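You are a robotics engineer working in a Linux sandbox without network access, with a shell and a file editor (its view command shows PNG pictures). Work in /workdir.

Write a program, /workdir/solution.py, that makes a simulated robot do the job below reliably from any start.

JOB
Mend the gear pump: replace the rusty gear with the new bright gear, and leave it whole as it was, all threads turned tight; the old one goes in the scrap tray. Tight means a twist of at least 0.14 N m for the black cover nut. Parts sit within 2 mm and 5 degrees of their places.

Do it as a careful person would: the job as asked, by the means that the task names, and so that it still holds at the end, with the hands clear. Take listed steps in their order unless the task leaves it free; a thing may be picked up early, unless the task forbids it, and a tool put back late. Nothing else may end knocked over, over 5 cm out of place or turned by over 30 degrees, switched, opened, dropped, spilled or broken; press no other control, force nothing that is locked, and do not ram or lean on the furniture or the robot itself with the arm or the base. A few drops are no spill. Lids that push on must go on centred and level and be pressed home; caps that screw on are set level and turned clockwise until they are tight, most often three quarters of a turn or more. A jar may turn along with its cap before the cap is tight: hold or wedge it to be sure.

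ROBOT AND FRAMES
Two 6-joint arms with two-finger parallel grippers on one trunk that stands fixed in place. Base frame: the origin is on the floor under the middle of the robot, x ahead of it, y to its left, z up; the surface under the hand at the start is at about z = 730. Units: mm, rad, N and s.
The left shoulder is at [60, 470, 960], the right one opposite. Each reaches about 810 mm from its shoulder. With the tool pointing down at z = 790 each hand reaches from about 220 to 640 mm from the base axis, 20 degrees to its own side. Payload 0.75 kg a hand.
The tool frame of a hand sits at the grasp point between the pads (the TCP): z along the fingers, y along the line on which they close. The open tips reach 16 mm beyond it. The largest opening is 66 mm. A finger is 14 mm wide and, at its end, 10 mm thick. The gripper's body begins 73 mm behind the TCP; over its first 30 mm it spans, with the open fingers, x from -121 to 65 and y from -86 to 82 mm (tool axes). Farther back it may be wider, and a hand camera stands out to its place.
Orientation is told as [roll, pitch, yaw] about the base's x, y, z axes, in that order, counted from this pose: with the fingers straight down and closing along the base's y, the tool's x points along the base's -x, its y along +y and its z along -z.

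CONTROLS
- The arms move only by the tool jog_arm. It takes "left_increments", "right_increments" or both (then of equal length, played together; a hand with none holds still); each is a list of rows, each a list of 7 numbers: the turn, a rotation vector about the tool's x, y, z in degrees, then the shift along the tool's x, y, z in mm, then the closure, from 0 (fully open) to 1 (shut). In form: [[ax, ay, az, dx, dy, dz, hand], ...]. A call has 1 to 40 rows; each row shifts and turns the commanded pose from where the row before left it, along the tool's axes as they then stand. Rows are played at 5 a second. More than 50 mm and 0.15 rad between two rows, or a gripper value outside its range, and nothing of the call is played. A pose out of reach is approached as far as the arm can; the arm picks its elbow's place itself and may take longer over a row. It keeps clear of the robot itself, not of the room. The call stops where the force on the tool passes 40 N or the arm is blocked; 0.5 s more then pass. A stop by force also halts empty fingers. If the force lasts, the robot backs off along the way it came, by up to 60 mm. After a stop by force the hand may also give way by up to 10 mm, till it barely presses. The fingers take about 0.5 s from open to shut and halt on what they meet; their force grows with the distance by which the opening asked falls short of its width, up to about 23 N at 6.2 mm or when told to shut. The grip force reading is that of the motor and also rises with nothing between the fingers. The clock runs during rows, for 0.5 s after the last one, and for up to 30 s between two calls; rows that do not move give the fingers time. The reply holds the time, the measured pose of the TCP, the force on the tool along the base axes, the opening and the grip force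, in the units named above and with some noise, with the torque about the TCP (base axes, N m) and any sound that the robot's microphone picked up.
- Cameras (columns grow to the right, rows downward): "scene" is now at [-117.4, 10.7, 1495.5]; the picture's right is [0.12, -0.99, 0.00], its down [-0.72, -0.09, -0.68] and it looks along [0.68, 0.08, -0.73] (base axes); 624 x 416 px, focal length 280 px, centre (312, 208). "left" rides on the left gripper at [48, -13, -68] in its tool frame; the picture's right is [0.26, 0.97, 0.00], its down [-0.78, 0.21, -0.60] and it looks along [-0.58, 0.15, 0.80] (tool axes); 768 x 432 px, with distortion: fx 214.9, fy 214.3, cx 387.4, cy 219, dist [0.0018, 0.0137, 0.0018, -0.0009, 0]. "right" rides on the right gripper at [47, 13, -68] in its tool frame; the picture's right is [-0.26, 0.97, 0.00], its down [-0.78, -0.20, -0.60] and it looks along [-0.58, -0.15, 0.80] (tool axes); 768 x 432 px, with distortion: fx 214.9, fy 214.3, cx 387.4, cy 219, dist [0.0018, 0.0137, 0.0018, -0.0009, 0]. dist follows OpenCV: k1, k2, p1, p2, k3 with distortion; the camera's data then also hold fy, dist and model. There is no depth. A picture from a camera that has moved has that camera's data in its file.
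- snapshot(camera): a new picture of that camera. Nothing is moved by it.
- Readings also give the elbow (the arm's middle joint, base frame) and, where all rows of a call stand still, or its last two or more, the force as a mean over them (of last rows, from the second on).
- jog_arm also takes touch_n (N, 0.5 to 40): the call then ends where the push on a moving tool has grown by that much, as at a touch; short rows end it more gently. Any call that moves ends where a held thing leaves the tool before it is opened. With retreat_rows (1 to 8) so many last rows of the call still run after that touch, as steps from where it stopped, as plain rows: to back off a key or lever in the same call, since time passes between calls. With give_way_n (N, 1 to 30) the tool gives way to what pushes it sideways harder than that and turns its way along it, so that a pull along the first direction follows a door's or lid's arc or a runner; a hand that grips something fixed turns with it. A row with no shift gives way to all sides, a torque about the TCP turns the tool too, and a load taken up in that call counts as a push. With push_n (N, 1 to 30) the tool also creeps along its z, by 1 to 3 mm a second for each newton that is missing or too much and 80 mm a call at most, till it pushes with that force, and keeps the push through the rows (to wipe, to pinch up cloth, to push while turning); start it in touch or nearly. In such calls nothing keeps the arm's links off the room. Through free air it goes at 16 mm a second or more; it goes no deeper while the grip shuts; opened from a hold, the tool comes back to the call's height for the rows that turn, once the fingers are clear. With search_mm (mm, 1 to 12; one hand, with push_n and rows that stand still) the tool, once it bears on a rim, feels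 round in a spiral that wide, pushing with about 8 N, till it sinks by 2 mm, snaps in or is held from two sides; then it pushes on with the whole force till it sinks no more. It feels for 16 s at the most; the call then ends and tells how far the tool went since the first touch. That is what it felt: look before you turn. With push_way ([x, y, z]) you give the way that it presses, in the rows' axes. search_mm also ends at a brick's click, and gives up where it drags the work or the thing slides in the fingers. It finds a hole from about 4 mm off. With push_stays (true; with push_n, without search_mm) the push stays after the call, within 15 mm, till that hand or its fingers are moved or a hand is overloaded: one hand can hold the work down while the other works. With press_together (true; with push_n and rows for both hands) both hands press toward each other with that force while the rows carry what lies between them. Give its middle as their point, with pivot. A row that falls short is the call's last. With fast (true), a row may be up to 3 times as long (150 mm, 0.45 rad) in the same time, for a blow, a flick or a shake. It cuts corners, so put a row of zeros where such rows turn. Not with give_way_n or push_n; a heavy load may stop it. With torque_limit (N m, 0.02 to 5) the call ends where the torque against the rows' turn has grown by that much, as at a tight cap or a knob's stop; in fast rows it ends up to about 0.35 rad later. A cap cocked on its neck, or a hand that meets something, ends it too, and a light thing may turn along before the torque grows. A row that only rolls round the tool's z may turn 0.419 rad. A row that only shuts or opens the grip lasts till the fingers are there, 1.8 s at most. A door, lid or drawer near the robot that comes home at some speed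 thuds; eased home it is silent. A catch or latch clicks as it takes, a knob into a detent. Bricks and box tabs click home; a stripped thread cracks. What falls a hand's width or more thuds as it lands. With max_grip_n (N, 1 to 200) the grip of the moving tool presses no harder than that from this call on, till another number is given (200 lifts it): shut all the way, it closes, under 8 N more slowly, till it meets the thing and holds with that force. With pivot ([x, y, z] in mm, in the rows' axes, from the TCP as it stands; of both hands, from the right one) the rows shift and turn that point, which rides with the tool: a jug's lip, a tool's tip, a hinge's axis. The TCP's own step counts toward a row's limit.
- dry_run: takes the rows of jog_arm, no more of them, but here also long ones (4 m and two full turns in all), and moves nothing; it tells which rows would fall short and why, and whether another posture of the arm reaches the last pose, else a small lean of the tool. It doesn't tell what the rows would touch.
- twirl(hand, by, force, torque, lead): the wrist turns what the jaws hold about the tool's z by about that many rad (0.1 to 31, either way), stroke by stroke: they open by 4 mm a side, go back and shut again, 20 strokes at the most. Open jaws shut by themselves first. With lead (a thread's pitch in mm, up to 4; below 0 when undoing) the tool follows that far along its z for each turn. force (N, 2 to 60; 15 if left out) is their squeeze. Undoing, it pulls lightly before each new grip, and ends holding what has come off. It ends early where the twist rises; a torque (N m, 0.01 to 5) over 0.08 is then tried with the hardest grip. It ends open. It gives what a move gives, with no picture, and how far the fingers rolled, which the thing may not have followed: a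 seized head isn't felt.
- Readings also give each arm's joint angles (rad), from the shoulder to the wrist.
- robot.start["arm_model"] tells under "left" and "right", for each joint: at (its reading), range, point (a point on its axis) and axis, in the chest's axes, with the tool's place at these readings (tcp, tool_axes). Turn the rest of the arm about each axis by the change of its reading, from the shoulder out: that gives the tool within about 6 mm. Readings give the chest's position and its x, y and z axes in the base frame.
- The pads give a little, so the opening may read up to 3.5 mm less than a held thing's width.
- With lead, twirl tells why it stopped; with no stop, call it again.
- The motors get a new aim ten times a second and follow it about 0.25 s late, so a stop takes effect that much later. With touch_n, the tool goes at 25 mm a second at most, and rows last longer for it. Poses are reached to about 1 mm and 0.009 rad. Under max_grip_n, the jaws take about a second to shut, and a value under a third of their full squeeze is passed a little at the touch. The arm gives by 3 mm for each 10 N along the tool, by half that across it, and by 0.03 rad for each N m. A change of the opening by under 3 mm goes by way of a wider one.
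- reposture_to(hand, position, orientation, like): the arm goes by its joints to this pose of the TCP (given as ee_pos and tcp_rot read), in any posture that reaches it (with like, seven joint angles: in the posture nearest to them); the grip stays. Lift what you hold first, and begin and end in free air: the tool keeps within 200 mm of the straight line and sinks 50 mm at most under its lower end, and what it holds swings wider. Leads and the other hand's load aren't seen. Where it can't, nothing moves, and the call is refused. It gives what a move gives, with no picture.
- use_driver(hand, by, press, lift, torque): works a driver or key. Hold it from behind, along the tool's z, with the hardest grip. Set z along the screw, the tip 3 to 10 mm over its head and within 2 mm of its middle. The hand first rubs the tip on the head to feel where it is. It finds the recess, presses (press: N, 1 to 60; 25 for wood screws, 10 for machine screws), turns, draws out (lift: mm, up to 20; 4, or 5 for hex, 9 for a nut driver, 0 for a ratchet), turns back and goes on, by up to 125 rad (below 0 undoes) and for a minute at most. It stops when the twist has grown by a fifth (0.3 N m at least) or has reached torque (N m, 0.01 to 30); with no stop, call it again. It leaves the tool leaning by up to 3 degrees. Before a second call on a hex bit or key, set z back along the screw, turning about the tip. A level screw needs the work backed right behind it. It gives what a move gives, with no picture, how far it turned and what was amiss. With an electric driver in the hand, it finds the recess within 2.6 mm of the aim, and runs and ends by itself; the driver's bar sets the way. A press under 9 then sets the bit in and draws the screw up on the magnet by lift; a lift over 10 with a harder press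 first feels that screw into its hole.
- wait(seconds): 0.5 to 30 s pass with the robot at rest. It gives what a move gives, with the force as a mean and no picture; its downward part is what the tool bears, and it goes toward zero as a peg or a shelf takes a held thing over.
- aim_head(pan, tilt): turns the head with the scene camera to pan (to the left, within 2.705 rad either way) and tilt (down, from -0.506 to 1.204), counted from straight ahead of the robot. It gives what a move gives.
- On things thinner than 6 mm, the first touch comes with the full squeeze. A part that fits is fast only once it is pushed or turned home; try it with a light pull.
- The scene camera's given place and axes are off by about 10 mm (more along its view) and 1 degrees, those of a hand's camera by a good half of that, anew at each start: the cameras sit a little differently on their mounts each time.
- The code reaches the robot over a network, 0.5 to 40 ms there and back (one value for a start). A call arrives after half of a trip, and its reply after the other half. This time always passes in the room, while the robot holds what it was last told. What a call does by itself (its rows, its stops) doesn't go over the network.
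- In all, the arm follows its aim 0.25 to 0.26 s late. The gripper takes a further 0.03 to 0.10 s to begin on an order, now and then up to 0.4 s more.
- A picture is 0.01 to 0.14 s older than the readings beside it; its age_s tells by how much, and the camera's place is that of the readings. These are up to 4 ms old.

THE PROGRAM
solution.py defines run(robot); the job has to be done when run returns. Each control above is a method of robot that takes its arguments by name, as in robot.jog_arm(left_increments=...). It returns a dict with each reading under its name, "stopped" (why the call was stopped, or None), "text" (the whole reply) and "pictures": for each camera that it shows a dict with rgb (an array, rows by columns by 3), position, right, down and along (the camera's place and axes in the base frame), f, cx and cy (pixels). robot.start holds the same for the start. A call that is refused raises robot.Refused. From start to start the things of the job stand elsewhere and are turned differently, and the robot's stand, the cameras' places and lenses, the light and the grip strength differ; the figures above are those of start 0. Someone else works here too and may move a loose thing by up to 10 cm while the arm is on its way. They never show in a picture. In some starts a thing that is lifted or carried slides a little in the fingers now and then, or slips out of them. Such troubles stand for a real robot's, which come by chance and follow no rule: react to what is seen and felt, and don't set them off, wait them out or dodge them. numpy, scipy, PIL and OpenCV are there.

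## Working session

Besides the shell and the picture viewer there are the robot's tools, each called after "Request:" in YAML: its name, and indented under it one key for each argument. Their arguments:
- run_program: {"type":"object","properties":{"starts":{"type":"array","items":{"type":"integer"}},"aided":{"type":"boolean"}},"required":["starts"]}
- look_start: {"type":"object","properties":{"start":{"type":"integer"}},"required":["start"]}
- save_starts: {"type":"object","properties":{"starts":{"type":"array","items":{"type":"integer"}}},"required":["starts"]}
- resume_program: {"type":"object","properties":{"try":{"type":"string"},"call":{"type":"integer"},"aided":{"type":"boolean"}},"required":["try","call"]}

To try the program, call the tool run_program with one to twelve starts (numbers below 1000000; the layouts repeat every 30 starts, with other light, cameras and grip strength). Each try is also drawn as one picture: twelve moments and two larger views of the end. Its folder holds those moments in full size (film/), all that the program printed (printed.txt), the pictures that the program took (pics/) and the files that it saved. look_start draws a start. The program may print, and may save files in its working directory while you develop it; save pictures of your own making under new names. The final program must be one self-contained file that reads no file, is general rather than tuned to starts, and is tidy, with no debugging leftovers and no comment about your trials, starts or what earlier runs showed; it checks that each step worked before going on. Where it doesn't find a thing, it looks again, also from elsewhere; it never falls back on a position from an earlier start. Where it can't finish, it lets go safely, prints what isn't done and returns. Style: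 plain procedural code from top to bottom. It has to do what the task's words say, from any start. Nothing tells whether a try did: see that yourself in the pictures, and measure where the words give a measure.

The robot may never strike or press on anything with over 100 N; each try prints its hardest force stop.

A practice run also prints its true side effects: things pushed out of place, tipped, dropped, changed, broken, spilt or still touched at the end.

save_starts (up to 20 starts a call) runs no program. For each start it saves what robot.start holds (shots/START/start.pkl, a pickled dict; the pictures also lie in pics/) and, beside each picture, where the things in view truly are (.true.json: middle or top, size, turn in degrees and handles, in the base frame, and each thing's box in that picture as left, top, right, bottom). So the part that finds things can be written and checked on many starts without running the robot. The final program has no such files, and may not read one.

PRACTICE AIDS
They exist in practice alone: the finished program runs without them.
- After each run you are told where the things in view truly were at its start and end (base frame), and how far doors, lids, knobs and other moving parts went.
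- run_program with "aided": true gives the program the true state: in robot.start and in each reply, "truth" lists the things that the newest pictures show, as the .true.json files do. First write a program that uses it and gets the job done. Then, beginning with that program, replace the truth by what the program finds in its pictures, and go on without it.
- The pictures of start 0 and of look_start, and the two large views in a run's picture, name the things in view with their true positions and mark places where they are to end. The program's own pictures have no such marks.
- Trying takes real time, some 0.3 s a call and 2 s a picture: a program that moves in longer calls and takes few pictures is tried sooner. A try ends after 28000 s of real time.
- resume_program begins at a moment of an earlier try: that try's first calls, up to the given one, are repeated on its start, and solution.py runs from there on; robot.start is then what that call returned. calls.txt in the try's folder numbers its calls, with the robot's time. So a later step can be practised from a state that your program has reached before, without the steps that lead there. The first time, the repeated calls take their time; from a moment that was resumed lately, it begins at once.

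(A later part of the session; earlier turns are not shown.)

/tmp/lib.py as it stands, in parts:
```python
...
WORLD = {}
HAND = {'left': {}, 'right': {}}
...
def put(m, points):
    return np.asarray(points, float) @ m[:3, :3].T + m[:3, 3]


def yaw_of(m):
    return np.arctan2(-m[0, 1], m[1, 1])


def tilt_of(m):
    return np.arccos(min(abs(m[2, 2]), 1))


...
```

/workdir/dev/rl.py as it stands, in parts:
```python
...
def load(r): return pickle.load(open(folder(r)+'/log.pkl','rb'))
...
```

```bash
cd /workdir; for s in 224 225 226 227 228 229; do echo == $s; grep -E "RESULT|Trouble|Error" runs/034_start$s/notes.txt | sed -E 's/ +/ /g' | cut -c1-120; done; cat > dev/stops.py <<'E'
import sys; sys.path.insert(0,'/workdir/dev'); from rl import *
S=lib()
for d in sorted(glob.glob('/workdir/runs/%s*'%sys.argv[1])):
    L=load(d); P=[pickle.loads(e['state'])[1]['pump'] for e in L if e.get('state') and 'pump' in pickle.loads(e['state'])[1]][-1]; k=0
    for e in L:
        st=e['reply'].get('stopped')
        if st and 'torque' not in st and 'twist' not in st:
            h='left' if 'left_increments' in e['args'] else 'right'; m=np.linalg.inv(P)@e['tool'][h]; k+=1
            if k<=int(sys.argv[2]): print(d[-3:],e['n'],h,'>'.join(x for x in e['stack'][:-1] if x not in('play','send','glide'))[-60:],m[:3,3].round(),'tilt %d yaw %d'%(np.degrees(S.tilt_of(m)),np.degrees(S.yaw_of(m))),e['reply'][h+'_ft_force'],st[:40])
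E
python dev/stops.py 034 4; cat runs/034*/notes.txt | grep bores | sed -E 's/.*bores ([0-9.]+) .*t([0-9]+).\]/\2 \1/' | awk '{k=($1>150)?"down":"up"; b=int($2*20)/20; c[k" "b]++} END{for(x in c) print x,c[x]}' | sort -k1,1 -k2,2n | tr '\n' ';'
```

```text
== 224
 raise Trouble('the way of the %s hand is blocked' % h)
<run_path>.Trouble: the way of the left hand is blocked
444: RESULT flipped twice ['[-118, 175, -26] y-1 t0']
487: RESULT dropped cover [-43.32 63.87 135.74] ['[-78, 119, -34] y-13 t8']
514: RESULT recovered cover 27 ['[-77, 117, -20] y-12 t8']
557: RESULT dropped cover [-58.47 89.18 137.66] ['[-88, 133, -40] y-21 t0']
578: RESULT recovered cover 21 ['[-87, 132, -26] y-21 t0']
622: RESULT dropped cover [-114.49 175.18 141.53] ['[-89, 133, -40] y-22 t0']
644: RESULT recovered cover 22 ['[-90, 135, -27] y-23 t1']
686: RESULT dropped cover [-90.7 137.46 135.2 ] ['[-118, 176, -40] y-1 t0']
707: RESULT recovered cover 21 ['[-119, 175, -27] y-1 t0']
751: RESULT dropped cover [ -8.36 10.42 132.81] ['[-91, 6, -40] y-104 t0']
843: RESULT recovered cover 92 ['[-118, 176, -26] y0 t0']
889: RESULT dropped cover [-51.78 79.02 141.38] ['[-122, 87, -40] y-101 t180']
 raise Trouble('the way of the %s hand is blocked' % h)
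<run_path>.Trouble: the way of the left hand is blocked
 raise Trouble('the way of the %s hand is blocked' % h)
<run_path>.Trouble: the way of the left hand is blocked
 raise Trouble('the way of the %s hand is blocked' % h)
<run_path>.Trouble: the way of the left hand is blocked
 raise Trouble('the way of the %s hand is blocked' % h)
<run_path>.Trouble: the way of the left hand is blocked
 raise Trouble('the way of the %s hand is blocked' % h)
<run_path>.Trouble: the way of the left hand is blocked
 raise Trouble('the way of the %s hand is blocked' % h)
<run_path>.Trouble: the way of the left hand is blocked
1147: RESULT failed not turned ['[-118, 175, -40] y0 t180']
1220: RESULT dropped housing [-50.5 38.9 136.57] ['[-107, 30, -33] y-90 t0']
1350: RESULT recovered housing 130 ['[-13, 285, -20] y-1 t0']
1398: RESULT dropped housing [ -5.2 175.55 191.66] ['[-12, 113, -27] y-18 t171']
1471: RESULT recovered housing 73 ['[-13, 286, -20] y0 t180']
== 225
 raise Trouble('the way of the %s hand is blocked' % h)
<run_path>.Trouble: the way of the left hand is blocked
489: RESULT flipped twice ['[-121, 175, -28] y1 t0']
532: RESULT dropped cover [-111.98 169.97 134.23] ['[-122, 176, -40] y4 t0']
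553: RESULT recovered cover 21 ['[-121, 178, -26] y4 t0']
599: RESULT dropped cover [-54.71 84.49 146.06] ['[-96, 14, -40] y-79 t0']
659: RESULT recovered cover 60 ['[-119, 172, -27] y1 t0']
701: RESULT dropped cover [-16.75 22.3 130.43] ['[-109, 59, -40] y-75 t180']
 raise Trouble('the way of the %s hand is blocked' % h)
<run_path>.Trouble: the way of the left hand is blocked
 raise Trouble('the way of the %s hand is blocked' % h)
<run_path>.Trouble: the way of the left hand is blocked
 raise Trouble('the way of the %s hand is blocked' % h)
<run_path>.Trouble: the way of the left hand is blocked
 raise Trouble('the way of the %s hand is blocked' % h)
<run_path>.Trouble: the way of the left hand is blocked
 raise Trouble('the way of the %s hand is blocked' % h)
<run_path>.Trouble: the way of the left hand is blocked
 raise Trouble('the way of the %s hand is blocked' % h)
<run_path>.Trouble: the way of the left hand is blocked
996: RESULT failed not turned ['[-121, 173, -40] y1 t180']
1069: RESULT dropped housing [ 0.96 -4.76 137.14] ['[-106, 119, -23] y-91 t170']
1102: RESULT recovered housing 33 ['[-105, 119, -10] y-91 t169']
1145: RESULT dropped housing [-23.92 20.1 136.25] ['[-130, 40, -33] y-142 t0']
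1208: RESULT recovered housing 63 ['[-121, 92, -22] y0 t1']
== 226
 raise Trouble('the way of the %s hand is blocked' % h)
<run_path>.Trouble: the way of the left hand is blocked
456: RESULT flipped twice ['[-115, 177, -28] y0 t0']
501: RESULT dropped cover [-60.66 100.21 142.18] ['[-135, 73, -40] y-130 t180']
 raise Trouble('the way of the %s hand is blocked' % h)
<run_path>.Trouble: the way of the left hand is blocked
 raise Trouble('the way of the %s hand is blocked' % h)
<run_path>.Trouble: the way of the left hand is blocked
 raise Trouble('the way of the %s hand is blocked' % h)
<run_path>.Trouble: the way of the left hand is blocked
 raise Trouble('the way of the %s hand is blocked' % h)
<run_path>.Trouble: the way of the left hand is blocked
 raise Trouble('the way of the %s hand is blocked' % h)
<run_path>.Trouble: the way of the left hand is blocked
 raise Trouble('the way of the %s hand is blocked' % h)
<run_path>.Trouble: the way of the left hand is blocked
759: RESULT failed not turned ['[-114, 176, -40] y0 t180']
835: RESULT dropped housing [-71.79 53.48 142.84] ['[-197, 153, -23] y180 t10']
911: RESULT recovered housing 76 ['[-118, 94, -20] y1 t0']
958: RESULT dropped housing [-118.18 89.61 119.59] ['[-112, 88, -33] y-4 t0']
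982: RESULT recovered housing 24 ['[-114, 92, -22] y-4 t1']
== 227
 raise Trouble('the way of the %s hand is blocked' % h)
<run_path>.Trouble: the way of the left hand is blocked
437: RESULT flipped twice ['[-119, 177, -28] y-1 t1']
482: RESULT dropped cover [-19.28 27.26 140.42] ['[-93, -15, -24] y-62 t148']
653: RESULT failed the cover could not be picked up ['[-117, 175, -40] y-1 t180']
727: RESULT dropped housing [-48.55 32.99 145.72] ['[-91, 47, -18] y-97 t90']
791: RESULT recovered housing 64 ['[-124, 82, -21] y-2 t180']
836: RESULT dropped housing [-63.09 46.2 141.35] ['[-97, 87, -18] y-64 t90']
902: RESULT recovered housing 66 ['[-125, 83, -21] y-2 t180']
== 228
 raise Trouble('the way of the %s hand is blocked' % h)
<run_path>.Trouble: the way of the left hand is blocked
450: RESULT flipped twice ['[-117, 174, -24] y-1 t0']
492: RESULT dropped cover [-71.96 106.7 136.67] ['[-104, 154, -40] y-13 t0']
516: RESULT recovered cover 24 ['[-163, 165, -25] y-12 t0']
559: RESULT dropped cover [-111.8 174.08 142.12] ['[-95, 139, -40] y-18 t0']
580: RESULT recovered cover 21 ['[-95, 139, -26] y-18 t0']
622: RESULT dropped cover [-59.9 87.38 133.87] ['[-91, 128, -40] y-18 t0']
643: RESULT recovered cover 21 ['[-91, 130, -27] y-18 t0']
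686: RESULT dropped cover [-29.21 46.57 143.86] ['[-6, 8, 60] y-85 t0']
 raise Trouble('the way of the %s hand is blocked' % h)
<run_path>.Trouble: the way of the left hand is blocked
 raise Trouble('the way of the %s hand is blocked' % h)
<run_path>.Trouble: the way of the left hand is blocked
 raise Trouble('the way of the %s hand is blocked' % h)
<run_path>.Trouble: the way of the left hand is blocked
 raise Trouble('the way of the %s hand is blocked' % h)
<run_path>.Trouble: the way of the left hand is blocked
 raise Trouble('the way of the %s hand is blocked' % h)
<run_path>.Trouble: the way of the left hand is blocked
 raise Trouble('the way of the %s hand is blocked' % h)
<run_path>.Trouble: the way of the left hand is blocked
983: RESULT failed not turned ['[-117, 174, -40] y-1 t180']
1058: RESULT dropped housing [-28.61 16.2 147.54] ['[0, 0, 15] y-90 t0']
1083: RESULT recovered housing 25 ['[0, 0, 86] y-90 t0']
1128: RESULT dropped housing [-103.51 74.27 143.45] ['[-124, 87, -33] y0 t0']
1151: RESULT recovered housing 23 ['[-123, 87, -19] y0 t0']
== 229
446: RESULT flipped twice ['[-121, 178, -26] y1 t0']
488: RESULT dropped cover [-97.94 142.96 132.37] ['[-124, 182, -40] y1 t0']
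509: RESULT recovered cover 21 ['[-125, 184, -27] y1 t1']
550: RESULT dropped cover [-46.91 73.74 135.58] ['[-81, 118, -34] y-20 t6']
577: RESULT recovered cover 27 ['[-81, 117, -20] y-20 t6']
619: RESULT dropped cover [-50.56 75.24 136.06] ['[-83, 119, -34] y-25 t5']
643: RESULT recovered cover 24 ['[-83, 118, -20] y-24 t5']
685: RESULT dropped cover [-99.52 152.25 141.78] ['[-83, 114, -34] y-18 t6']
706: RESULT recovered cover 21 ['[-83, 116, -21] y-18 t5']
749: RESULT dropped cover [-23.04 36.71 141.28] ['[0, -1, 37] y-91 t0']
767: RESULT recovered cover 18 ['[0, 0, 76] y-90 t0']
811: RESULT dropped cover [-49.05 75.25 141.73] ['[-126, 107, -40] y-93 t180']
 raise Trouble('the way of the %s hand is blocked' % h)
<run_path>.Trouble: the way of the left hand is blocked
 raise Trouble('the way of the %s hand is blocked' % h)
<run_path>.Trouble: the way of the left hand is blocked
1124: RESULT failed not turned ['[-120, 176, -40] y1 t180']
1198: RESULT dropped housing [-119.04 89.22 146.71] ['[-112, 70, -33] y-4 t0']
1221: RESULT recovered housing 23 ['[-112, 71, -20] y-4 t0']
1265: RESULT dropped housing [-96.73 67.28 146.75] ['[-105, 54, -33] y-106 t0']
1368: RESULT recovered housing 103 ['[-118, 20, -21] y1 t0']
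224 422 left close_in>arrives>travel [-68. 167.  78.] tilt 30 yaw 0 [-4.7, 2.8, 6.7] stopped in row 16 (left hand): the force
224 423 left close_in>arrives>travel [-67. 168.  76.] tilt 29 yaw 0 [-4.8, 0.3, 6.2] stopped in row 16 (left hand): the force
224 930 left close_in>arrives>travel [-70. 168.  77.] tilt 30 yaw 0 [-5.2, 2.1, 6.2] stopped in row 16 (left hand): the force
224 931 left close_in>arrives>travel [-71. 171.  75.] tilt 29 yaw 0 [-7.6, 2.4, 6.5] stopped in row 16 (left hand): the force
225 425 left close_in>arrives>travel [-71. 170.  76.] tilt 30 yaw 0 [-1.9, -0.7, 6.0] stopped in row 17 (left hand): the force
225 426 left close_in>arrives>travel [-69. 168.  74.] tilt 29 yaw 0 [-2.9, 1.7, 5.6] stopped in row 15 (left hand): the force
225 529 left main>drops>travel [-111.  168.   84.] tilt 1 yaw -2 [4.5, -3.9, -1.5] stopped in row 7 (left hand): the held t
225 781 left close_in>arrives>travel [-69. 169.  77.] tilt 30 yaw 0 [-3.1, 0.8, 6.4] stopped in row 17 (left hand): the force
226 435 left close_in>arrives>travel [-66. 167.  77.] tilt 30 yaw 0 [-2.4, 1.8, 6.6] stopped in row 17 (left hand): the force
226 436 left close_in>arrives>travel [-64. 168.  77.] tilt 30 yaw 0 [-6.0, 3.4, 7.0] stopped in row 16 (left hand): the force
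226 542 left close_in>arrives>travel [-64. 167.  78.] tilt 30 yaw 0 [-5.6, 1.8, 6.3] stopped in row 17 (left hand): the force
226 543 left close_in>arrives>travel [-66. 169.  76.] tilt 30 yaw 0 [-4.8, 1.3, 6.9] stopped in row 16 (left hand): the force
227 415 left close_in>arrives>travel [-65. 166.  76.] tilt 29 yaw 0 [-5.4, 2.1, 5.3] stopped in row 18 (left hand): the force
227 416 left close_in>arrives>travel [-67. 169.  76.] tilt 30 yaw -1 [-7.0, 2.5, 6.7] stopped in row 16 (left hand): the force
228 428 left close_in>arrives>travel [-67. 166.  79.] tilt 30 yaw 0 [-1.3, 0.9, 5.0] stopped in row 18 (left hand): the force
228 429 left close_in>arrives>travel [-67. 166.  77.] tilt 30 yaw 0 [-3.5, 2.8, 5.9] stopped in row 16 (left hand): the force
228 769 left close_in>arrives>travel [-67. 166.  77.] tilt 30 yaw 0 [-3.3, 1.2, 5.5] stopped in row 17 (left hand): the force
228 770 left close_in>arrives>travel [-69. 167.  77.] tilt 30 yaw 0 [-4.3, 1.4, 6.6] stopped in row 16 (left hand): the force
229 416 left close_in>arrives>travel [-72. 164.  76.] tilt 30 yaw 1 [-4.4, 2.4, 5.6] stopped in row 18 (left hand): the force
229 858 left pick_up>close_in>sink>trim [-84. 182. -12.] tilt 35 yaw 2 [-1.0, 2.7, 0.9] stopped in row 2 (left hand): the arm wa
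229 902 left close_in>arrives>travel [-72. 170.  74.] tilt 30 yaw 1 [-3.3, 0.9, 4.8] stopped in row 18 (left hand): the force
229 903 left close_in>arrives>travel [-74. 170.  73.] tilt 30 yaw 0 [-5.0, 1.9, 5.4] stopped in row 16 (left hand): the force
down 0.35 1;down 0.4 1;down 0.45 1;down 0.55 8;down 0.6 19;up 1.05 1;up 1.15 1;up 1.2 3;up 1.25 11;up 1.3 26;up 1.35 6;
```

```bash
cd /workdir; grep -h " tall" runs/03[234]*/notes.txt | sed -E 's/array//g; s/ +/ /g' | cut -c1-260 | head -16; cat > /tmp/t4.py <<'E'
import sys; sys.path.insert(0,'/workdir/dev'); from rl import *
from numpy.linalg import inv,norm
S=lib(); S.truth=lambda n:''
hands,world,_=pickle.load(open('/workdir/runs/034_start224/mark_cover_off.pkl','rb')); S.HAND.update(hands); S.WORLD.update(world)
H=S.HAND['left']; print(S.put(inv(H['rest']),H['points']).round(), H['range'])
E
python /tmp/t4.py
```

```text
52: tall [(([ 83.46, 168.27]), (22, 22)), (([-102.91, -607.39]), ([33. , 13.5])), (([ -42.91, -500.89]), ([126., 120.])), (([-113.41, -536.89]), ([19.5, 30. ])), (([-114.91, 426.11]), ([42., 33.])), (([ -3.91, 451.61]), ([36. , 7.5]))]
52: tall [(([ 75.21, 157.71]), (22, 22)), (([ -15.24, -468.72]), ([135. , 103.5])), (([ -99.24, -518.22]), ([18., 30.])), (([-121.74, 440.28]), ([28.5, 67.5])), (([ 44.76, 471.78]), ([93., 36.]))]
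52: tall [(([ 70.55, 161.19]), (22, 22)), (([ -85.86, -536.26]), ([21. , 31.5])), (([ -7.86, -471.76]), ([138., 96.])), (([-133.86, 441.74]), ([24. , 70.5])), (([ 29.64, 468.74]), ([100.5, 43.5]))]
52: tall [(([ 75.09, 155.15]), (22, 22)), (([ -22.91, -483.85]), ([127.5, 88.5])), (([-106.91, -510.85]), ([19.5, 28.5])), (([ -87.41, -375.85]), ([36. , 16.5])), (([-115.91, 441.65]), ([31.5, 66. ])), (([ 49.09, 467.15]), ([88.5, 40.5]))]
52: tall [(([ 72.44, 155.76]), (22, 22)), (([ -17.6 , -465.72]), ([133.5, 102. ])), (([ -95.6 , -516.72]), ([19.5, 30. ])), (([-124.1 , 441.78]), ([30. , 70.5])), (([ 40.9 , 464.28]), ([93., 48.]))]
52: tall [(([ 75.93, 159.61]), (22, 22)), (([ -34.94, -486.33]), ([117. , 82.5])), (([ -97.94, -528.33]), ([21. , 31.5])), (([ -96.44, -384.33]), ([22.5, 13.5])), (([-36.44, 443.67]), ([118.5, 67.5]))]
52: tall [(([ 78.62, 163.33]), (22, 22)), (([ -15.48, -475.87]), ([136.5, 99. ])), (([-108.48, -535.87]), ([19.5, 30. ])), (([-124.98, 443.63]), ([27. , 61.5])), (([ 41.52, 475.13]), ([94.5, 30. ]))]
52: tall [(([ 71.94, 159.13]), (22, 22)), (([ -12.36, -473.05]), ([138., 99.])), (([ -94.86, -527.05]), ([19.5, 30. ])), (([ -64.86, -384.55]), ([16.5, 13.5])), (([-126.36, 441.95]), ([24., 66.])), (([ 40.14, 468.95]), ([97.5, 39. ]))]
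52: tall [(([ 76.55, 166.2 ]), (22, 22)), (([-105.25, -610.2 ]), ([12., 6.])), (([ -34.75, -500.7 ]), ([118.5, 115.5])), (([ -96.25, -544.2 ]), ([21., 30.])), (([-132.25, 423.3 ]), ([39. , 40.5])), (([-27.25, 445.8 ]), ([33., 18.]))]
52: tall [(([ 76.04, 167.28]), (22, 22)), (([-102.16, -539.62]), ([19.5, 33. ])), (([ -16.66, -476.62]), ([141., 96.])), (([-130.66, 445.88]), ([27. , 61.5])), (([ 37.34, 475.88]), ([93. , 31.5]))]
52: tall [(([ 79.86, 165.37]), (22, 22)), (([-107.61, -610.2 ]), ([19.5, 13.5])), (([ -20.61, -512.7 ]), ([136.5, 111. ])), (([-107.61, -532.2 ]), ([19.5, 28.5])), (([ -88.11, -386.7 ]), ([12., 12.])), (([-128.61, 421.8 ]), ([28.5, 34.5])), (([ 1.89, 436.8 ]),
52: tall [(([ 76.52, 161.97]), (22, 22)), (([ -96.18, -606.13]), ([19.5, 13.5])), (([ -13.68, -496.63]), ([138., 123.])), (([ -96.18, -528.13]), ([19.5, 28.5])), (([-126.18, 419.87]), ([25.5, 40.5])), (([ 22.32, 442.37]), ([78., 18.]))]
52: tall [(([ 71.92, 159.14]), (22, 22)), (([ -8.58, -471.36]), ([136.5, 103.5])), (([ -89.58, -520.86]), ([19.5, 30. ])), (([-130.08, 437.64]), ([30. , 67.5])), (([ 34.92, 464.64]), ([93. , 40.5]))]
52: tall [(([ 78.57, 162.91]), (22, 22)), (([-104.96, -609.02]), ([19.5, 15. ])), (([ -16.46, -499.52]), ([138. , 124.5])), (([-101.96, -529.52]), ([19.5, 28.5])), (([-125.96, 418.48]), ([28.5, 37.5])), (([ 10.54, 433.48]), ([54. , 22.5]))]
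52: tall [(([ 76.17, 161.26]), (22, 22)), (([ -11.83, -492.74]), ([138., 81.])), (([ -98.83, -531.74]), ([21., 30.])), (([ -95.83, -389.24]), ([21. , 16.5])), (([-124.33, 441.76]), ([25.5, 64.5])), (([ 42.17, 470.26]), ([96., 36.]))]
52: tall [(([ 72.06, 158.33]), (22, 22)), (([ -96.84, -534.97]), ([19.5, 34.5])), (([ -12.84, -483.97]), ([136.5, 85.5])), (([-125.34, 441.53]), ([24., 69.])), (([ 39.66, 467.03]), ([99. , 43.5]))]
[[ 282.  229.  168.]
 [ 282.  229.  120.]
 [ 232.  189. -179.]
 [  77.   63. -193.]
 [  -0.   -0. -200.]
 [  -0.   -0.  -95.]] [[-3.05  3.05]
 [-1.82  1.22]
 [ 0.03  3.11]
 [-3.05  3.05]
 [-1.83  2.2 ]
 [-3.05  3.05]]
```

View /workdir/runs/034_start224/film.png

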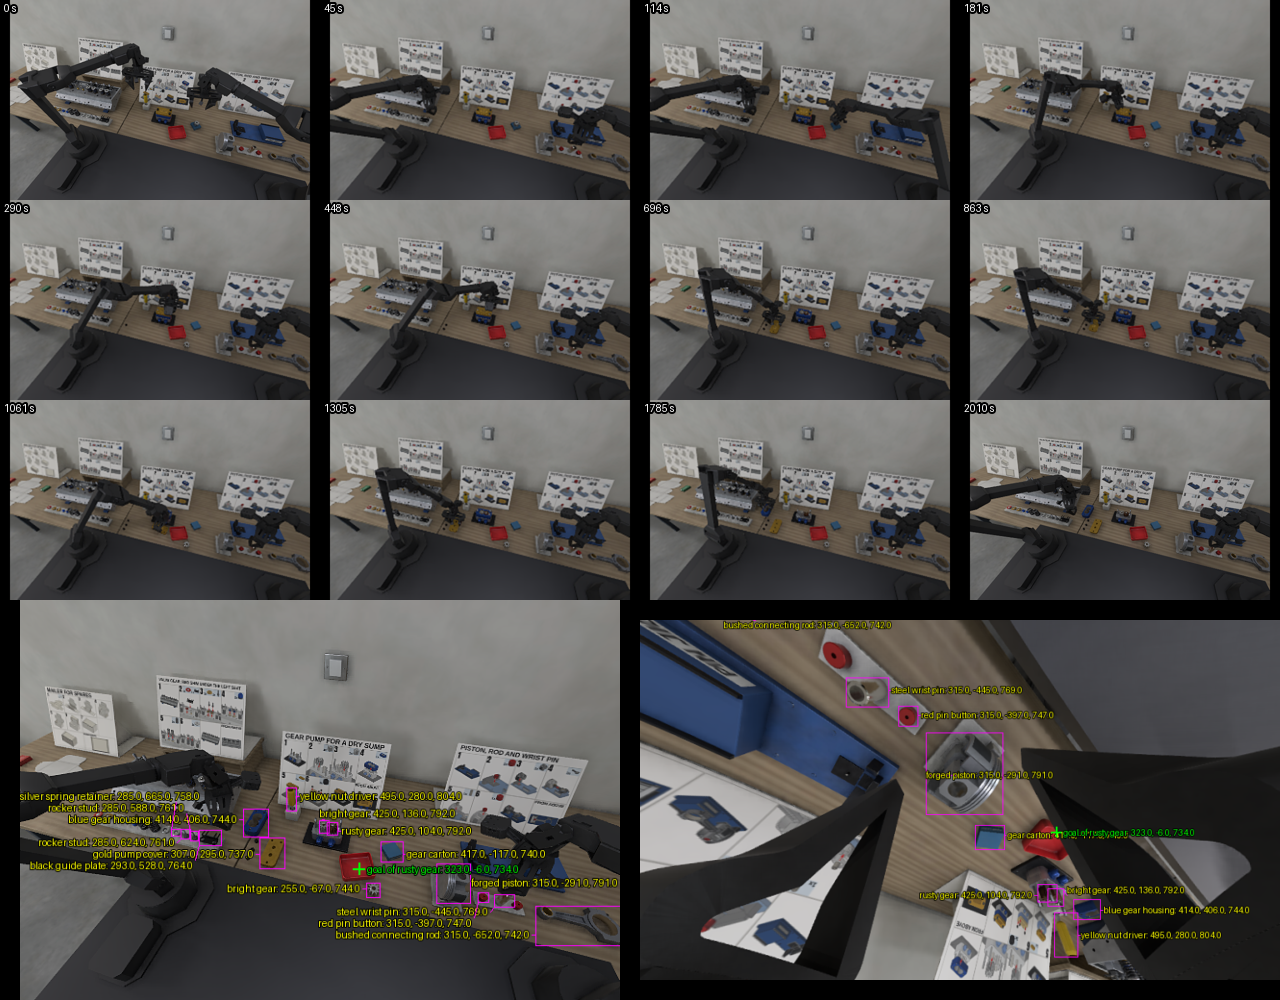

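```bash
cd /workdir && wc -l src/*.py && ls runs | tail -20 && cat dev/build.py dev/full.py dev/e21.py
```

```text
  367 src/a_base.py
  673 src/b_see.py
  244 src/c_task.py
  345 src/d_handle.py
  404 src/e_job.py
 2033 total
030_start211
030_start212
030_start213
031_start211
032_start214
032_start215
032_start216
032_start217
033_start218
033_start219
033_start220
033_start221
033_start222
033_start223
034_start224
034_start225
034_start226
034_start227
034_start228
034_start229
import sys,glob,zlib,base64,pickle,re
# usage: build.py experiment.py [mark.pkl]
src=''.join(open(f).read() for f in sorted(glob.glob('/workdir/src/*.py')))
src=re.sub(r'#D ','',src).replace('def run(robot)','def job(robot)')
blob=None
if len(sys.argv)>2:
    raw=open(sys.argv[2],'rb').read(); blob=base64.b64encode(zlib.compress(raw)).decode(); print('resume at call',pickle.loads(raw)[2])
open('/workdir/solution.py','w').write(src+open('/workdir/dev/hook.py').read()+'\n'+open(sys.argv[1]).read()+'\nRESUME = %r\n'%blob)
def main(robot): job(robot)
_play = play
ARM = {}
def play(h, aims, width=None, rest=1, **options):
    if ARM.get('drop') and HAND[h]['load'] and len(aims) > 3:
        rows, marks = rows_through(h, list(aims)); i = int(ARM.pop('drop') * (len(rows) - 1))
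        HAND[h]['closure'] = 0.0
        for r in rows[i:]: r[6] = 0.0
        rows, marks = rows[:i + 3], marks[:i + 3]
        for k in range(0, len(rows), 40): send(h, rows[k:k + 40], marks[k:k + 40][-1])
        HAND[h]['way'] = np.zeros(6)
        return 'dropped'
    return _play(h, aims, width, rest, **options)
def right_up(name):
    for _ in range(6):
        get_hold(name, grips(name))
        if name != 'cover' or not is_face_down('left'): return
        turn_over('left')
    raise Trouble('not turned')
def drops(name, seat, rng, count):
    for k in range(count):
        right_up(name)
        top = raised(seat_pose('left', seat), STUD_TOP - seat[2, 3] + WORLD['pump'][2, 3] + 20)
        ARM['drop'] = rng.uniform(0.2, 0.97)
        if rng.uniform() < 0.5:
            f = ARM.pop('drop'); travel('left', top); ARM['drop'] = 1.0 - f
            if holding('left'): set_down('left')
        else:
            travel('left', top)
        ARM.pop('drop', None)
        if HAND['left']['load']: set_down('left'); continue
        say('RESULT dropped', name, rel()[:3], truth(name)); mark('drop_%s%d' % (name, k)); n0 = COUNT[0]
        right_up(name)
        say('RESULT recovered', name, COUNT[0] - n0, truth(name)); park(name, grips(name))
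def main(robot):
    rng = np.random.default_rng(int(abs(robot.start['left_ee_pos'][0]) * 10))
    set_up(robot); get_ready(); find_new_gear(); pump = WORLD['pump']
    seats = {'housing': pump, 'cover': raised(pump, HOUSING_TOP)}
    WORLD['fitted'].update(seats, **{name: pump @ flat(*stud, COVER_TOP) for name, stud in zip(NUTS, STUDS)})
    for name, stud in zip(NUTS, STUDS):
        unscrew('left', name, stud); park(name, grips(name))
    take_off('cover'); mark('cover_off')
    try:
        right_up('cover'); turn_over('left'); right_up('cover'); say('RESULT flipped twice', truth('cover')); set_down('left')
        drops('cover', seats['cover'], rng, 6)
    except Trouble as t:
        say('RESULT failed', t, truth('cover')); clear_hands()
    ARM.clear()
    try:
        take_off('housing')
        drops('housing', seats['housing'], rng, 2)
    except Trouble as t:
        say('RESULT failed', t, truth('housing'))
    clear_hands()
```

```bash
cd /workdir && cat src/a_base.py
```

```text
"""Swap the rusty gear of the gear pump for the bright one."""
import cv2
import numpy as np
from numpy.linalg import inv, norm
from scipy.ndimage import gaussian_filter1d
from scipy.spatial.transform import Rotation as Rot

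JOINTS = [0, 1, 3, 4, 5, 6]
OPENING = 66.0
SHAKE = np.array([0.4, 2.5, 2.0, 0.2, 0.3, 0.2])    # what it costs to turn each joint back
DOWN = np.diag([-1.0, 1.0, -1.0])

LINK = {}
WORLD = {}
HAND = {'left': {}, 'right': {}}


class Trouble(Exception):
    pass


# ---------------------------------------------------------------- geometry

def frame(place=(0, 0, 0), axes=np.eye(3)):
    m = np.eye(4)
    m[:3, :3], m[:3, 3] = axes, place
    return m


def turn(vector):
    return cv2.Rodrigues(np.asarray(vector, float))[0]


def flat(x, y, z=0.0, yaw=0.0):
    return frame((x, y, z), turn((0, 0, yaw)))


def nudge(six):
    return frame(six[:3], turn(six[3:]))


def six_of(m):
    return np.r_[m[:3, 3], Rot.from_matrix(m[:3, :3]).as_rotvec()]


def put(m, points):
    return np.asarray(points, float) @ m[:3, :3].T + m[:3, 3]


def yaw_of(m):
    return np.arctan2(-m[0, 1], m[1, 1])


def tilt_of(m):
    return np.arccos(min(abs(m[2, 2]), 1))


def wrap(angle, period=2 * np.pi):
    return (angle + period / 2) % period - period / 2


def gap(goal, now):
    """Shift and turn, in base axes, that take one pose to another."""
    return np.r_[goal[:3, 3] - now[:3, 3], Rot.from_matrix(goal[:3, :3] @ now[:3, :3].T).as_rotvec()]


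def apart(a, b):
    return norm(gap(a, b) * (1, 1, 1, 50, 50, 50))


def shifted(m, by):
    return frame(by) @ m


def robust_fit(misses, guess, spread, rounds=5):
    """Parameters near zero, within about their spread, that make the misses small; far ones count less."""
    x = np.array(guess, float)
    for _ in range(rounds):
        miss = misses(x)
        slopes = np.array([misses(x + d) - miss for d in np.diag(spread * 1e-4)]).T * 1e4
        weight = 1 / (1 + miss ** 2 / 4)
        x -= spread * np.linalg.solve(slopes.T @ (slopes * weight[:, None]) + np.eye(len(x)),
                                      slopes.T @ (weight * miss) + x / spread)
    return x


def raised(m, by):
    return shifted(m, (0, 0, by))


def at_height(m, z):
    return raised(m, z - m[2, 3])


def hand_pose(place, yaw):
    return frame(place, turn((0, 0, yaw)) @ DOWN)


def pitch(lean):
    """A lean of the hand towards its camera's side."""
    return frame(axes=turn((0, -lean, 0)))


# ---------------------------------------------------------------- arms

def call(name, **args):
    reply = getattr(LINK['robot'], name)(**args)
    note(reply)
    return reply


def note(reply):
    for h, hand in HAND.items():
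        if h + '_joint angles' in reply:
            hand['q'] = np.array(reply[h + '_joint angles'])[JOINTS]
            hand['width'] = reply[h + '_grip_width']
            hand['squeeze'] = reply[h + '_grasp_force']
            hand['force'] = np.array(reply[h + '_ft_force'])
            hand['torque'] = np.array(reply[h + '_wrist_torque'])


def set_up(robot):
    LINK['robot'] = robot
    WORLD.clear()
    start = robot.start
    chest = frame(start['chest position'], np.array(start['chest axes']).T)
    note(start)
    for h, hand in HAND.items():
        model = start['arm_model'][h]
        axes = np.array(model['axis'])[JOINTS] @ chest[:3, :3].T
        hand.update(at=np.array(model['at'])[JOINTS], range=np.array(model['range'])[JOINTS],
                    points=put(chest, np.array(model['point'])[JOINTS]), axes=axes / norm(axes, axis=1)[:, None],
                    rest=chest @ frame(model['tcp'], Rot.from_matrix(np.array(model['tool_axes']).T).as_matrix()),
                    offsets=np.zeros(6), fix=np.eye(4), way=np.zeros(6), stuck=0, closure=0.0, views=[], load=None)
        hand['aim'] = hand['q'].copy()


def forward(h, q, slopes=False):
    hand, m, axes, points = HAND[h], np.eye(4), [], []
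    for axis, point, angle in zip(hand['axes'], hand['points'], q - hand['at']):
        axes.append(m[:3, :3] @ axis)
        points.append(put(m, point))
        r = turn(axis * angle)
        m = m @ frame(point - r @ point, r)
    m = m @ hand['rest']
    if slopes:
        return m, np.vstack([np.cross(axes, m[:3, 3] - np.array(points)).T, np.array(axes).T])
    return m


def tool(h):
    """Where the hand truly is."""
    hand = HAND[h]
    return hand['fix'] @ forward(h, hand['q'] + hand['offsets'])


def joints_for(h, pose, near):
    """Joint readings at which the hand is truly at this pose, or None. The wrist's roll may be past its stop."""
    hand = HAND[h]
    goal, q = inv(hand['fix']) @ pose, near + hand['offsets']
    for _ in range(40):
        now, slopes = forward(h, q, True)
        step = np.linalg.lstsq(slopes, gap(goal, now), rcond=None)[0]
        q = q + step * min(1.0, 0.25 / (abs(step).max() + 1e-12))
        if abs(step).max() < 1e-5:
            q = q - hand['offsets']
            inside = (q > hand['range'][:, 0] + 0.03) & (q < hand['range'][:, 1] - 0.03)
            return q if inside[:5].all() else None
    return None


def outward(h, place):
    way = np.r_[place[:2] - HAND[h]['points'][0, :2], 0]
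    return way / norm(way)


def reaches(h, pose, spare=8.0):
    return joints_for(h, shifted(pose, outward(h, pose[:3, 3]) * spare), HAND[h]['at']) is not None


def leaned(h, pose, angle, pivot=0.0):
    """The pose with the fingers tipped away from the shoulder, about a point so far ahead of them."""
    point = put(pose, (0, 0, pivot))
    spin = turn(np.cross(outward(h, point), (0, 0, 1)) * angle)
    return frame(point - spin @ point, spin) @ pose


def within_reach(h, pose, pivot=0.0, most=0.75):
    """The pose, leaned no more than the arm needs to get there, or None."""
    for angle in np.arange(0, most, 0.025):
        if reaches(h, leaned(h, pose, angle, pivot)):
            return leaned(h, pose, angle, pivot)
    return None


def dead_band(h, q):
    """Middle and half width of the range by which a motor's aim can differ from its joint at rest."""
    out = norm(forward(h, q)[:2, 3] - HAND[h]['points'][0, :2])
    return np.array([0, -3.2e-5 * out, 0.002, 0, -0.003, 0]), np.array([0.003, 0.004 + 3.5e-5 * out, 0.008, 0.0015, 0.003, 0.003])


def rows_through(h, aims):
    """Rows that lead through joint aims, and the aim at the end of each. A step too long for one row is divided."""
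    hand = HAND[h]
    rows, marks, waiting = [], [hand['aim']], list(aims)[::-1]
    while waiting:
        step = six_of(inv(forward(h, marks[-1])) @ forward(h, waiting[-1]))
        parts = int(max(norm(step[:3]) / 44, norm(step[3:]) / 0.135, abs(waiting[-1] - marks[-1]).max() / 0.5)) + 1
        if parts > 1:
            waiting += list(np.linspace(waiting[-1], marks[-1], parts + 1)[1:-1])
        else:
            rows.append([float(v) for v in (*np.degrees(step[3:]), *step[:3], hand['closure'])])
            marks.append(waiting.pop())
    return rows, marks[1:]


def send(h, rows, aim, **options):
    hand = HAND[h]
    stopped = call('jog_arm', **{h + '_increments': rows}, **options)['stopped']
    if stopped:
        hand['aim'], hand['way'] = hand['q'].copy(), np.zeros(6)
    else:
        hand['aim'] = aim
    return stopped


def play(h, aims, width=None, rest=1, **options):
    """Send the motors through these joint aims. Gives the reason if the move was stopped."""
    hand = HAND[h]
    if width is not None:
        hand['closure'] = float(np.clip(1 - width / OPENING, 0, 1))
    rows, marks = rows_through(h, list(aims) + [aims[-1] if len(aims) else hand['aim']] * rest)
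    for k in range(0, len(rows), 40):
        stopped = send(h, rows[k:k + 40], marks[k:k + 40][-1], **options)
        if stopped:
            return stopped
    return None


def recall_aim(h, sliding, trust):
    """A joint that slides freely sits at the edge of its dead band, which tells where its aim really is."""
    hand = HAND[h]
    middle, half = dead_band(h, hand['q'])
    hand['aim'] = hand['aim'] + trust * sliding * (hand['q'] + middle + hand['way'] * half - hand['aim'])


def plan(h, poses, step):
    now, path = tool(h), [HAND[h]['q']]
    for pose in poses:
        whole = gap(pose, now)
        parts = int(max(norm(whole[:3]) / step, norm(whole[3:]) / min(0.12, step * 0.006))) + 1
        for k in range(1, parts + 1):
            between = frame(now[:3, 3] + whole[:3] * k / parts, turn(whole[3:] * k / parts) @ now[:3, :3])
            q = joints_for(h, between, path[-1])
            if q is None and k < parts and within_reach(h, between) is not None:
                q = joints_for(h, within_reach(h, between), path[-1])
            if q is None:
                raise Trouble('the %s hand cannot reach %s' % (h, pose[:3, 3].round()))
            path.append(q)
        unwind = np.clip(wrap(path[-1][5]), -3.0, 3.0) - path[-1][5] if abs(path[-1][5]) > 3.15 else 0.0
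        for k in range(parts):
            path[k - parts] = path[k - parts] + np.r_[np.zeros(5), unwind * (k + 1) / parts]
            path[k - parts][5] = np.clip(path[k - parts][5], -3.0, 3.0)
        now = pose
    return path[1:]


def glide(h, *poses, step=30.0, free=True, **options):
    """Move in straight lines through true poses, leading each joint by its dead band."""
    hand = HAND[h]
    q, aim, way, run, aims = hand['q'], hand['aim'], hand['way'], np.zeros(6), []
    for goal in plan(h, poses, step):
        middle, half = dead_band(h, goal)
        moves = abs(goal - q) > 0.0012
        sign = np.where(moves, np.sign(goal - q), way)
        run = np.where(sign == way, run, 0) + abs(goal - q) * moves
        way, q = sign, np.where(moves, goal, q)
        aim = np.where(moves, goal + middle + way * half, aim)
        aims.append(aim)
    hand['way'], hand['stuck'] = way, 0
    stopped = play(h, aims, rest=2, **options)
    if free and not stopped:
        recall_aim(h, run > 0.03, 0.7)
    return stopped


def trim(h, error, allowed):
    """One small step against an error. Turning a joint back shakes the whole hand, so it is done only where it pays."""
    hand = HAND[h]
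    slopes = forward(h, hand['q'] + hand['offsets'], True)[1] / allowed[:, None]
    best = None
    for used in (np.arange(1, 64)[:, None] >> np.arange(6)) % 2 == 1:
        step = np.zeros(6)
        step[used] = np.linalg.lstsq(slopes[:, used], error / allowed, rcond=None)[0]
        cost = norm(slopes @ step - error / allowed) ** 2 + (used * (0.05 + SHAKE * (step * hand['way'] <= 0))).sum()
        if best is None or cost < best[0]:
            best = cost, used, step
    _, used, step = best
    way = np.where(used, np.sign(step), hand['way'])
    extra = np.where(way == hand['way'], 0.2 * hand['stuck'], 0.75 * abs(way - hand['way'])) * way * dead_band(h, hand['q'])[1]
    before, hand['way'] = hand['q'], way
    stopped = play(h, [hand['aim'] + used * (0.85 * step + extra)])
    hand['stuck'] = used & (hand['q'] == before) & (abs(step) > 0.001)
    if not stopped:
        recall_aim(h, (hand['q'] - before) * way > 0.003, 0.3)
    return stopped


def settle(h, pose, across=0.5, along=3.0, tilt=0.015, tries=10):
    allowed = np.array([across, across, along, tilt, tilt, tilt])
    for _ in range(tries):
        error = gap(pose, tool(h))
        if abs(error / allowed).max() < 1:
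            return True
        if trim(h, error, allowed):
            return False
    return abs(gap(pose, tool(h)) / allowed).max() < 1


def sink(h, pose, step=3.0, press=5.0, across=0.5, tilt=0.008, slant=np.zeros(2)):
    """Go down to a pose step by step, straight or at a slant. Tells whether something was met on the way."""
    hand, allowed = HAND[h], np.array([across, across, 1.0, tilt, tilt, tilt])
    free, stalls = hand['force'][2], 0
    for _ in range(int((tool(h)[2, 3] - pose[2, 3]) / step) + 14):
        before, error = tool(h)[2, 3], gap(pose, tool(h))
        if error[2] > -0.8:
            return False
        error[:3] += np.r_[slant, 1] * max(-error[2] - step, 0)
        if trim(h, error, allowed):
            return True
        stalls = stalls + 1 if before - tool(h)[2, 3] < 0.3 * -error[2] else 0
        if hand['force'][2] > free + press and before - tool(h)[2, 3] < 0.8 * -error[2] or stalls > 5:
            return True
        if hand['force'][2] < free + 3 and not stalls:
            free = (free + hand['force'][2]) / 2
    return True


def slacken(h, pose=None, width=None, push=0.0):
    """Leave the joints slack where they are, or draw them gently towards a pose; push is in mm, downward."""
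    hand = HAND[h]
    middle, half = dead_band(h, hand['q'])
    goal = None if pose is None else joints_for(h, pose, hand['q'])
    goal = hand['q'] if goal is None else np.r_[goal[:5], hand['q'][5]]
    draw = np.clip((goal - hand['q']) * (0.5, 3, 0.7, 0.3, 0.3, 0), -0.7 * half, 0.7 * half)
    draw[1] -= push / forward(h, hand['q'], True)[1][2, 1]
    hand['way'], hand['stuck'] = np.zeros(6), 0
    play(h, [hand['aim']] * 2 * (width is not None) + [goal + middle + draw], width=width, rest=0)


def jaws(h, width, rest=3, **options):
    play(h, [], width=width, rest=rest, **options)
    return HAND[h]['width']


def wrist_sense(h):
    return -np.sign(HAND[h]['axes'][5] @ HAND[h]['rest'][:3, 2])


def roll(h, angle, pace=0.4, **options):
    """Turn the wrist alone, counter-clockwise as seen from above."""
    hand, count = HAND[h], int(abs(angle) / pace) + 1
    rows = [[0, 0, float(-np.degrees(angle) / count), 0, 0, 0, hand['closure']]] * count
    hand['way'] = np.r_[hand['way'][:5], np.sign(angle) * wrist_sense(h)]
    return send(h, rows, hand['aim'] + np.eye(6)[5] * angle * wrist_sense(h), **options)
```

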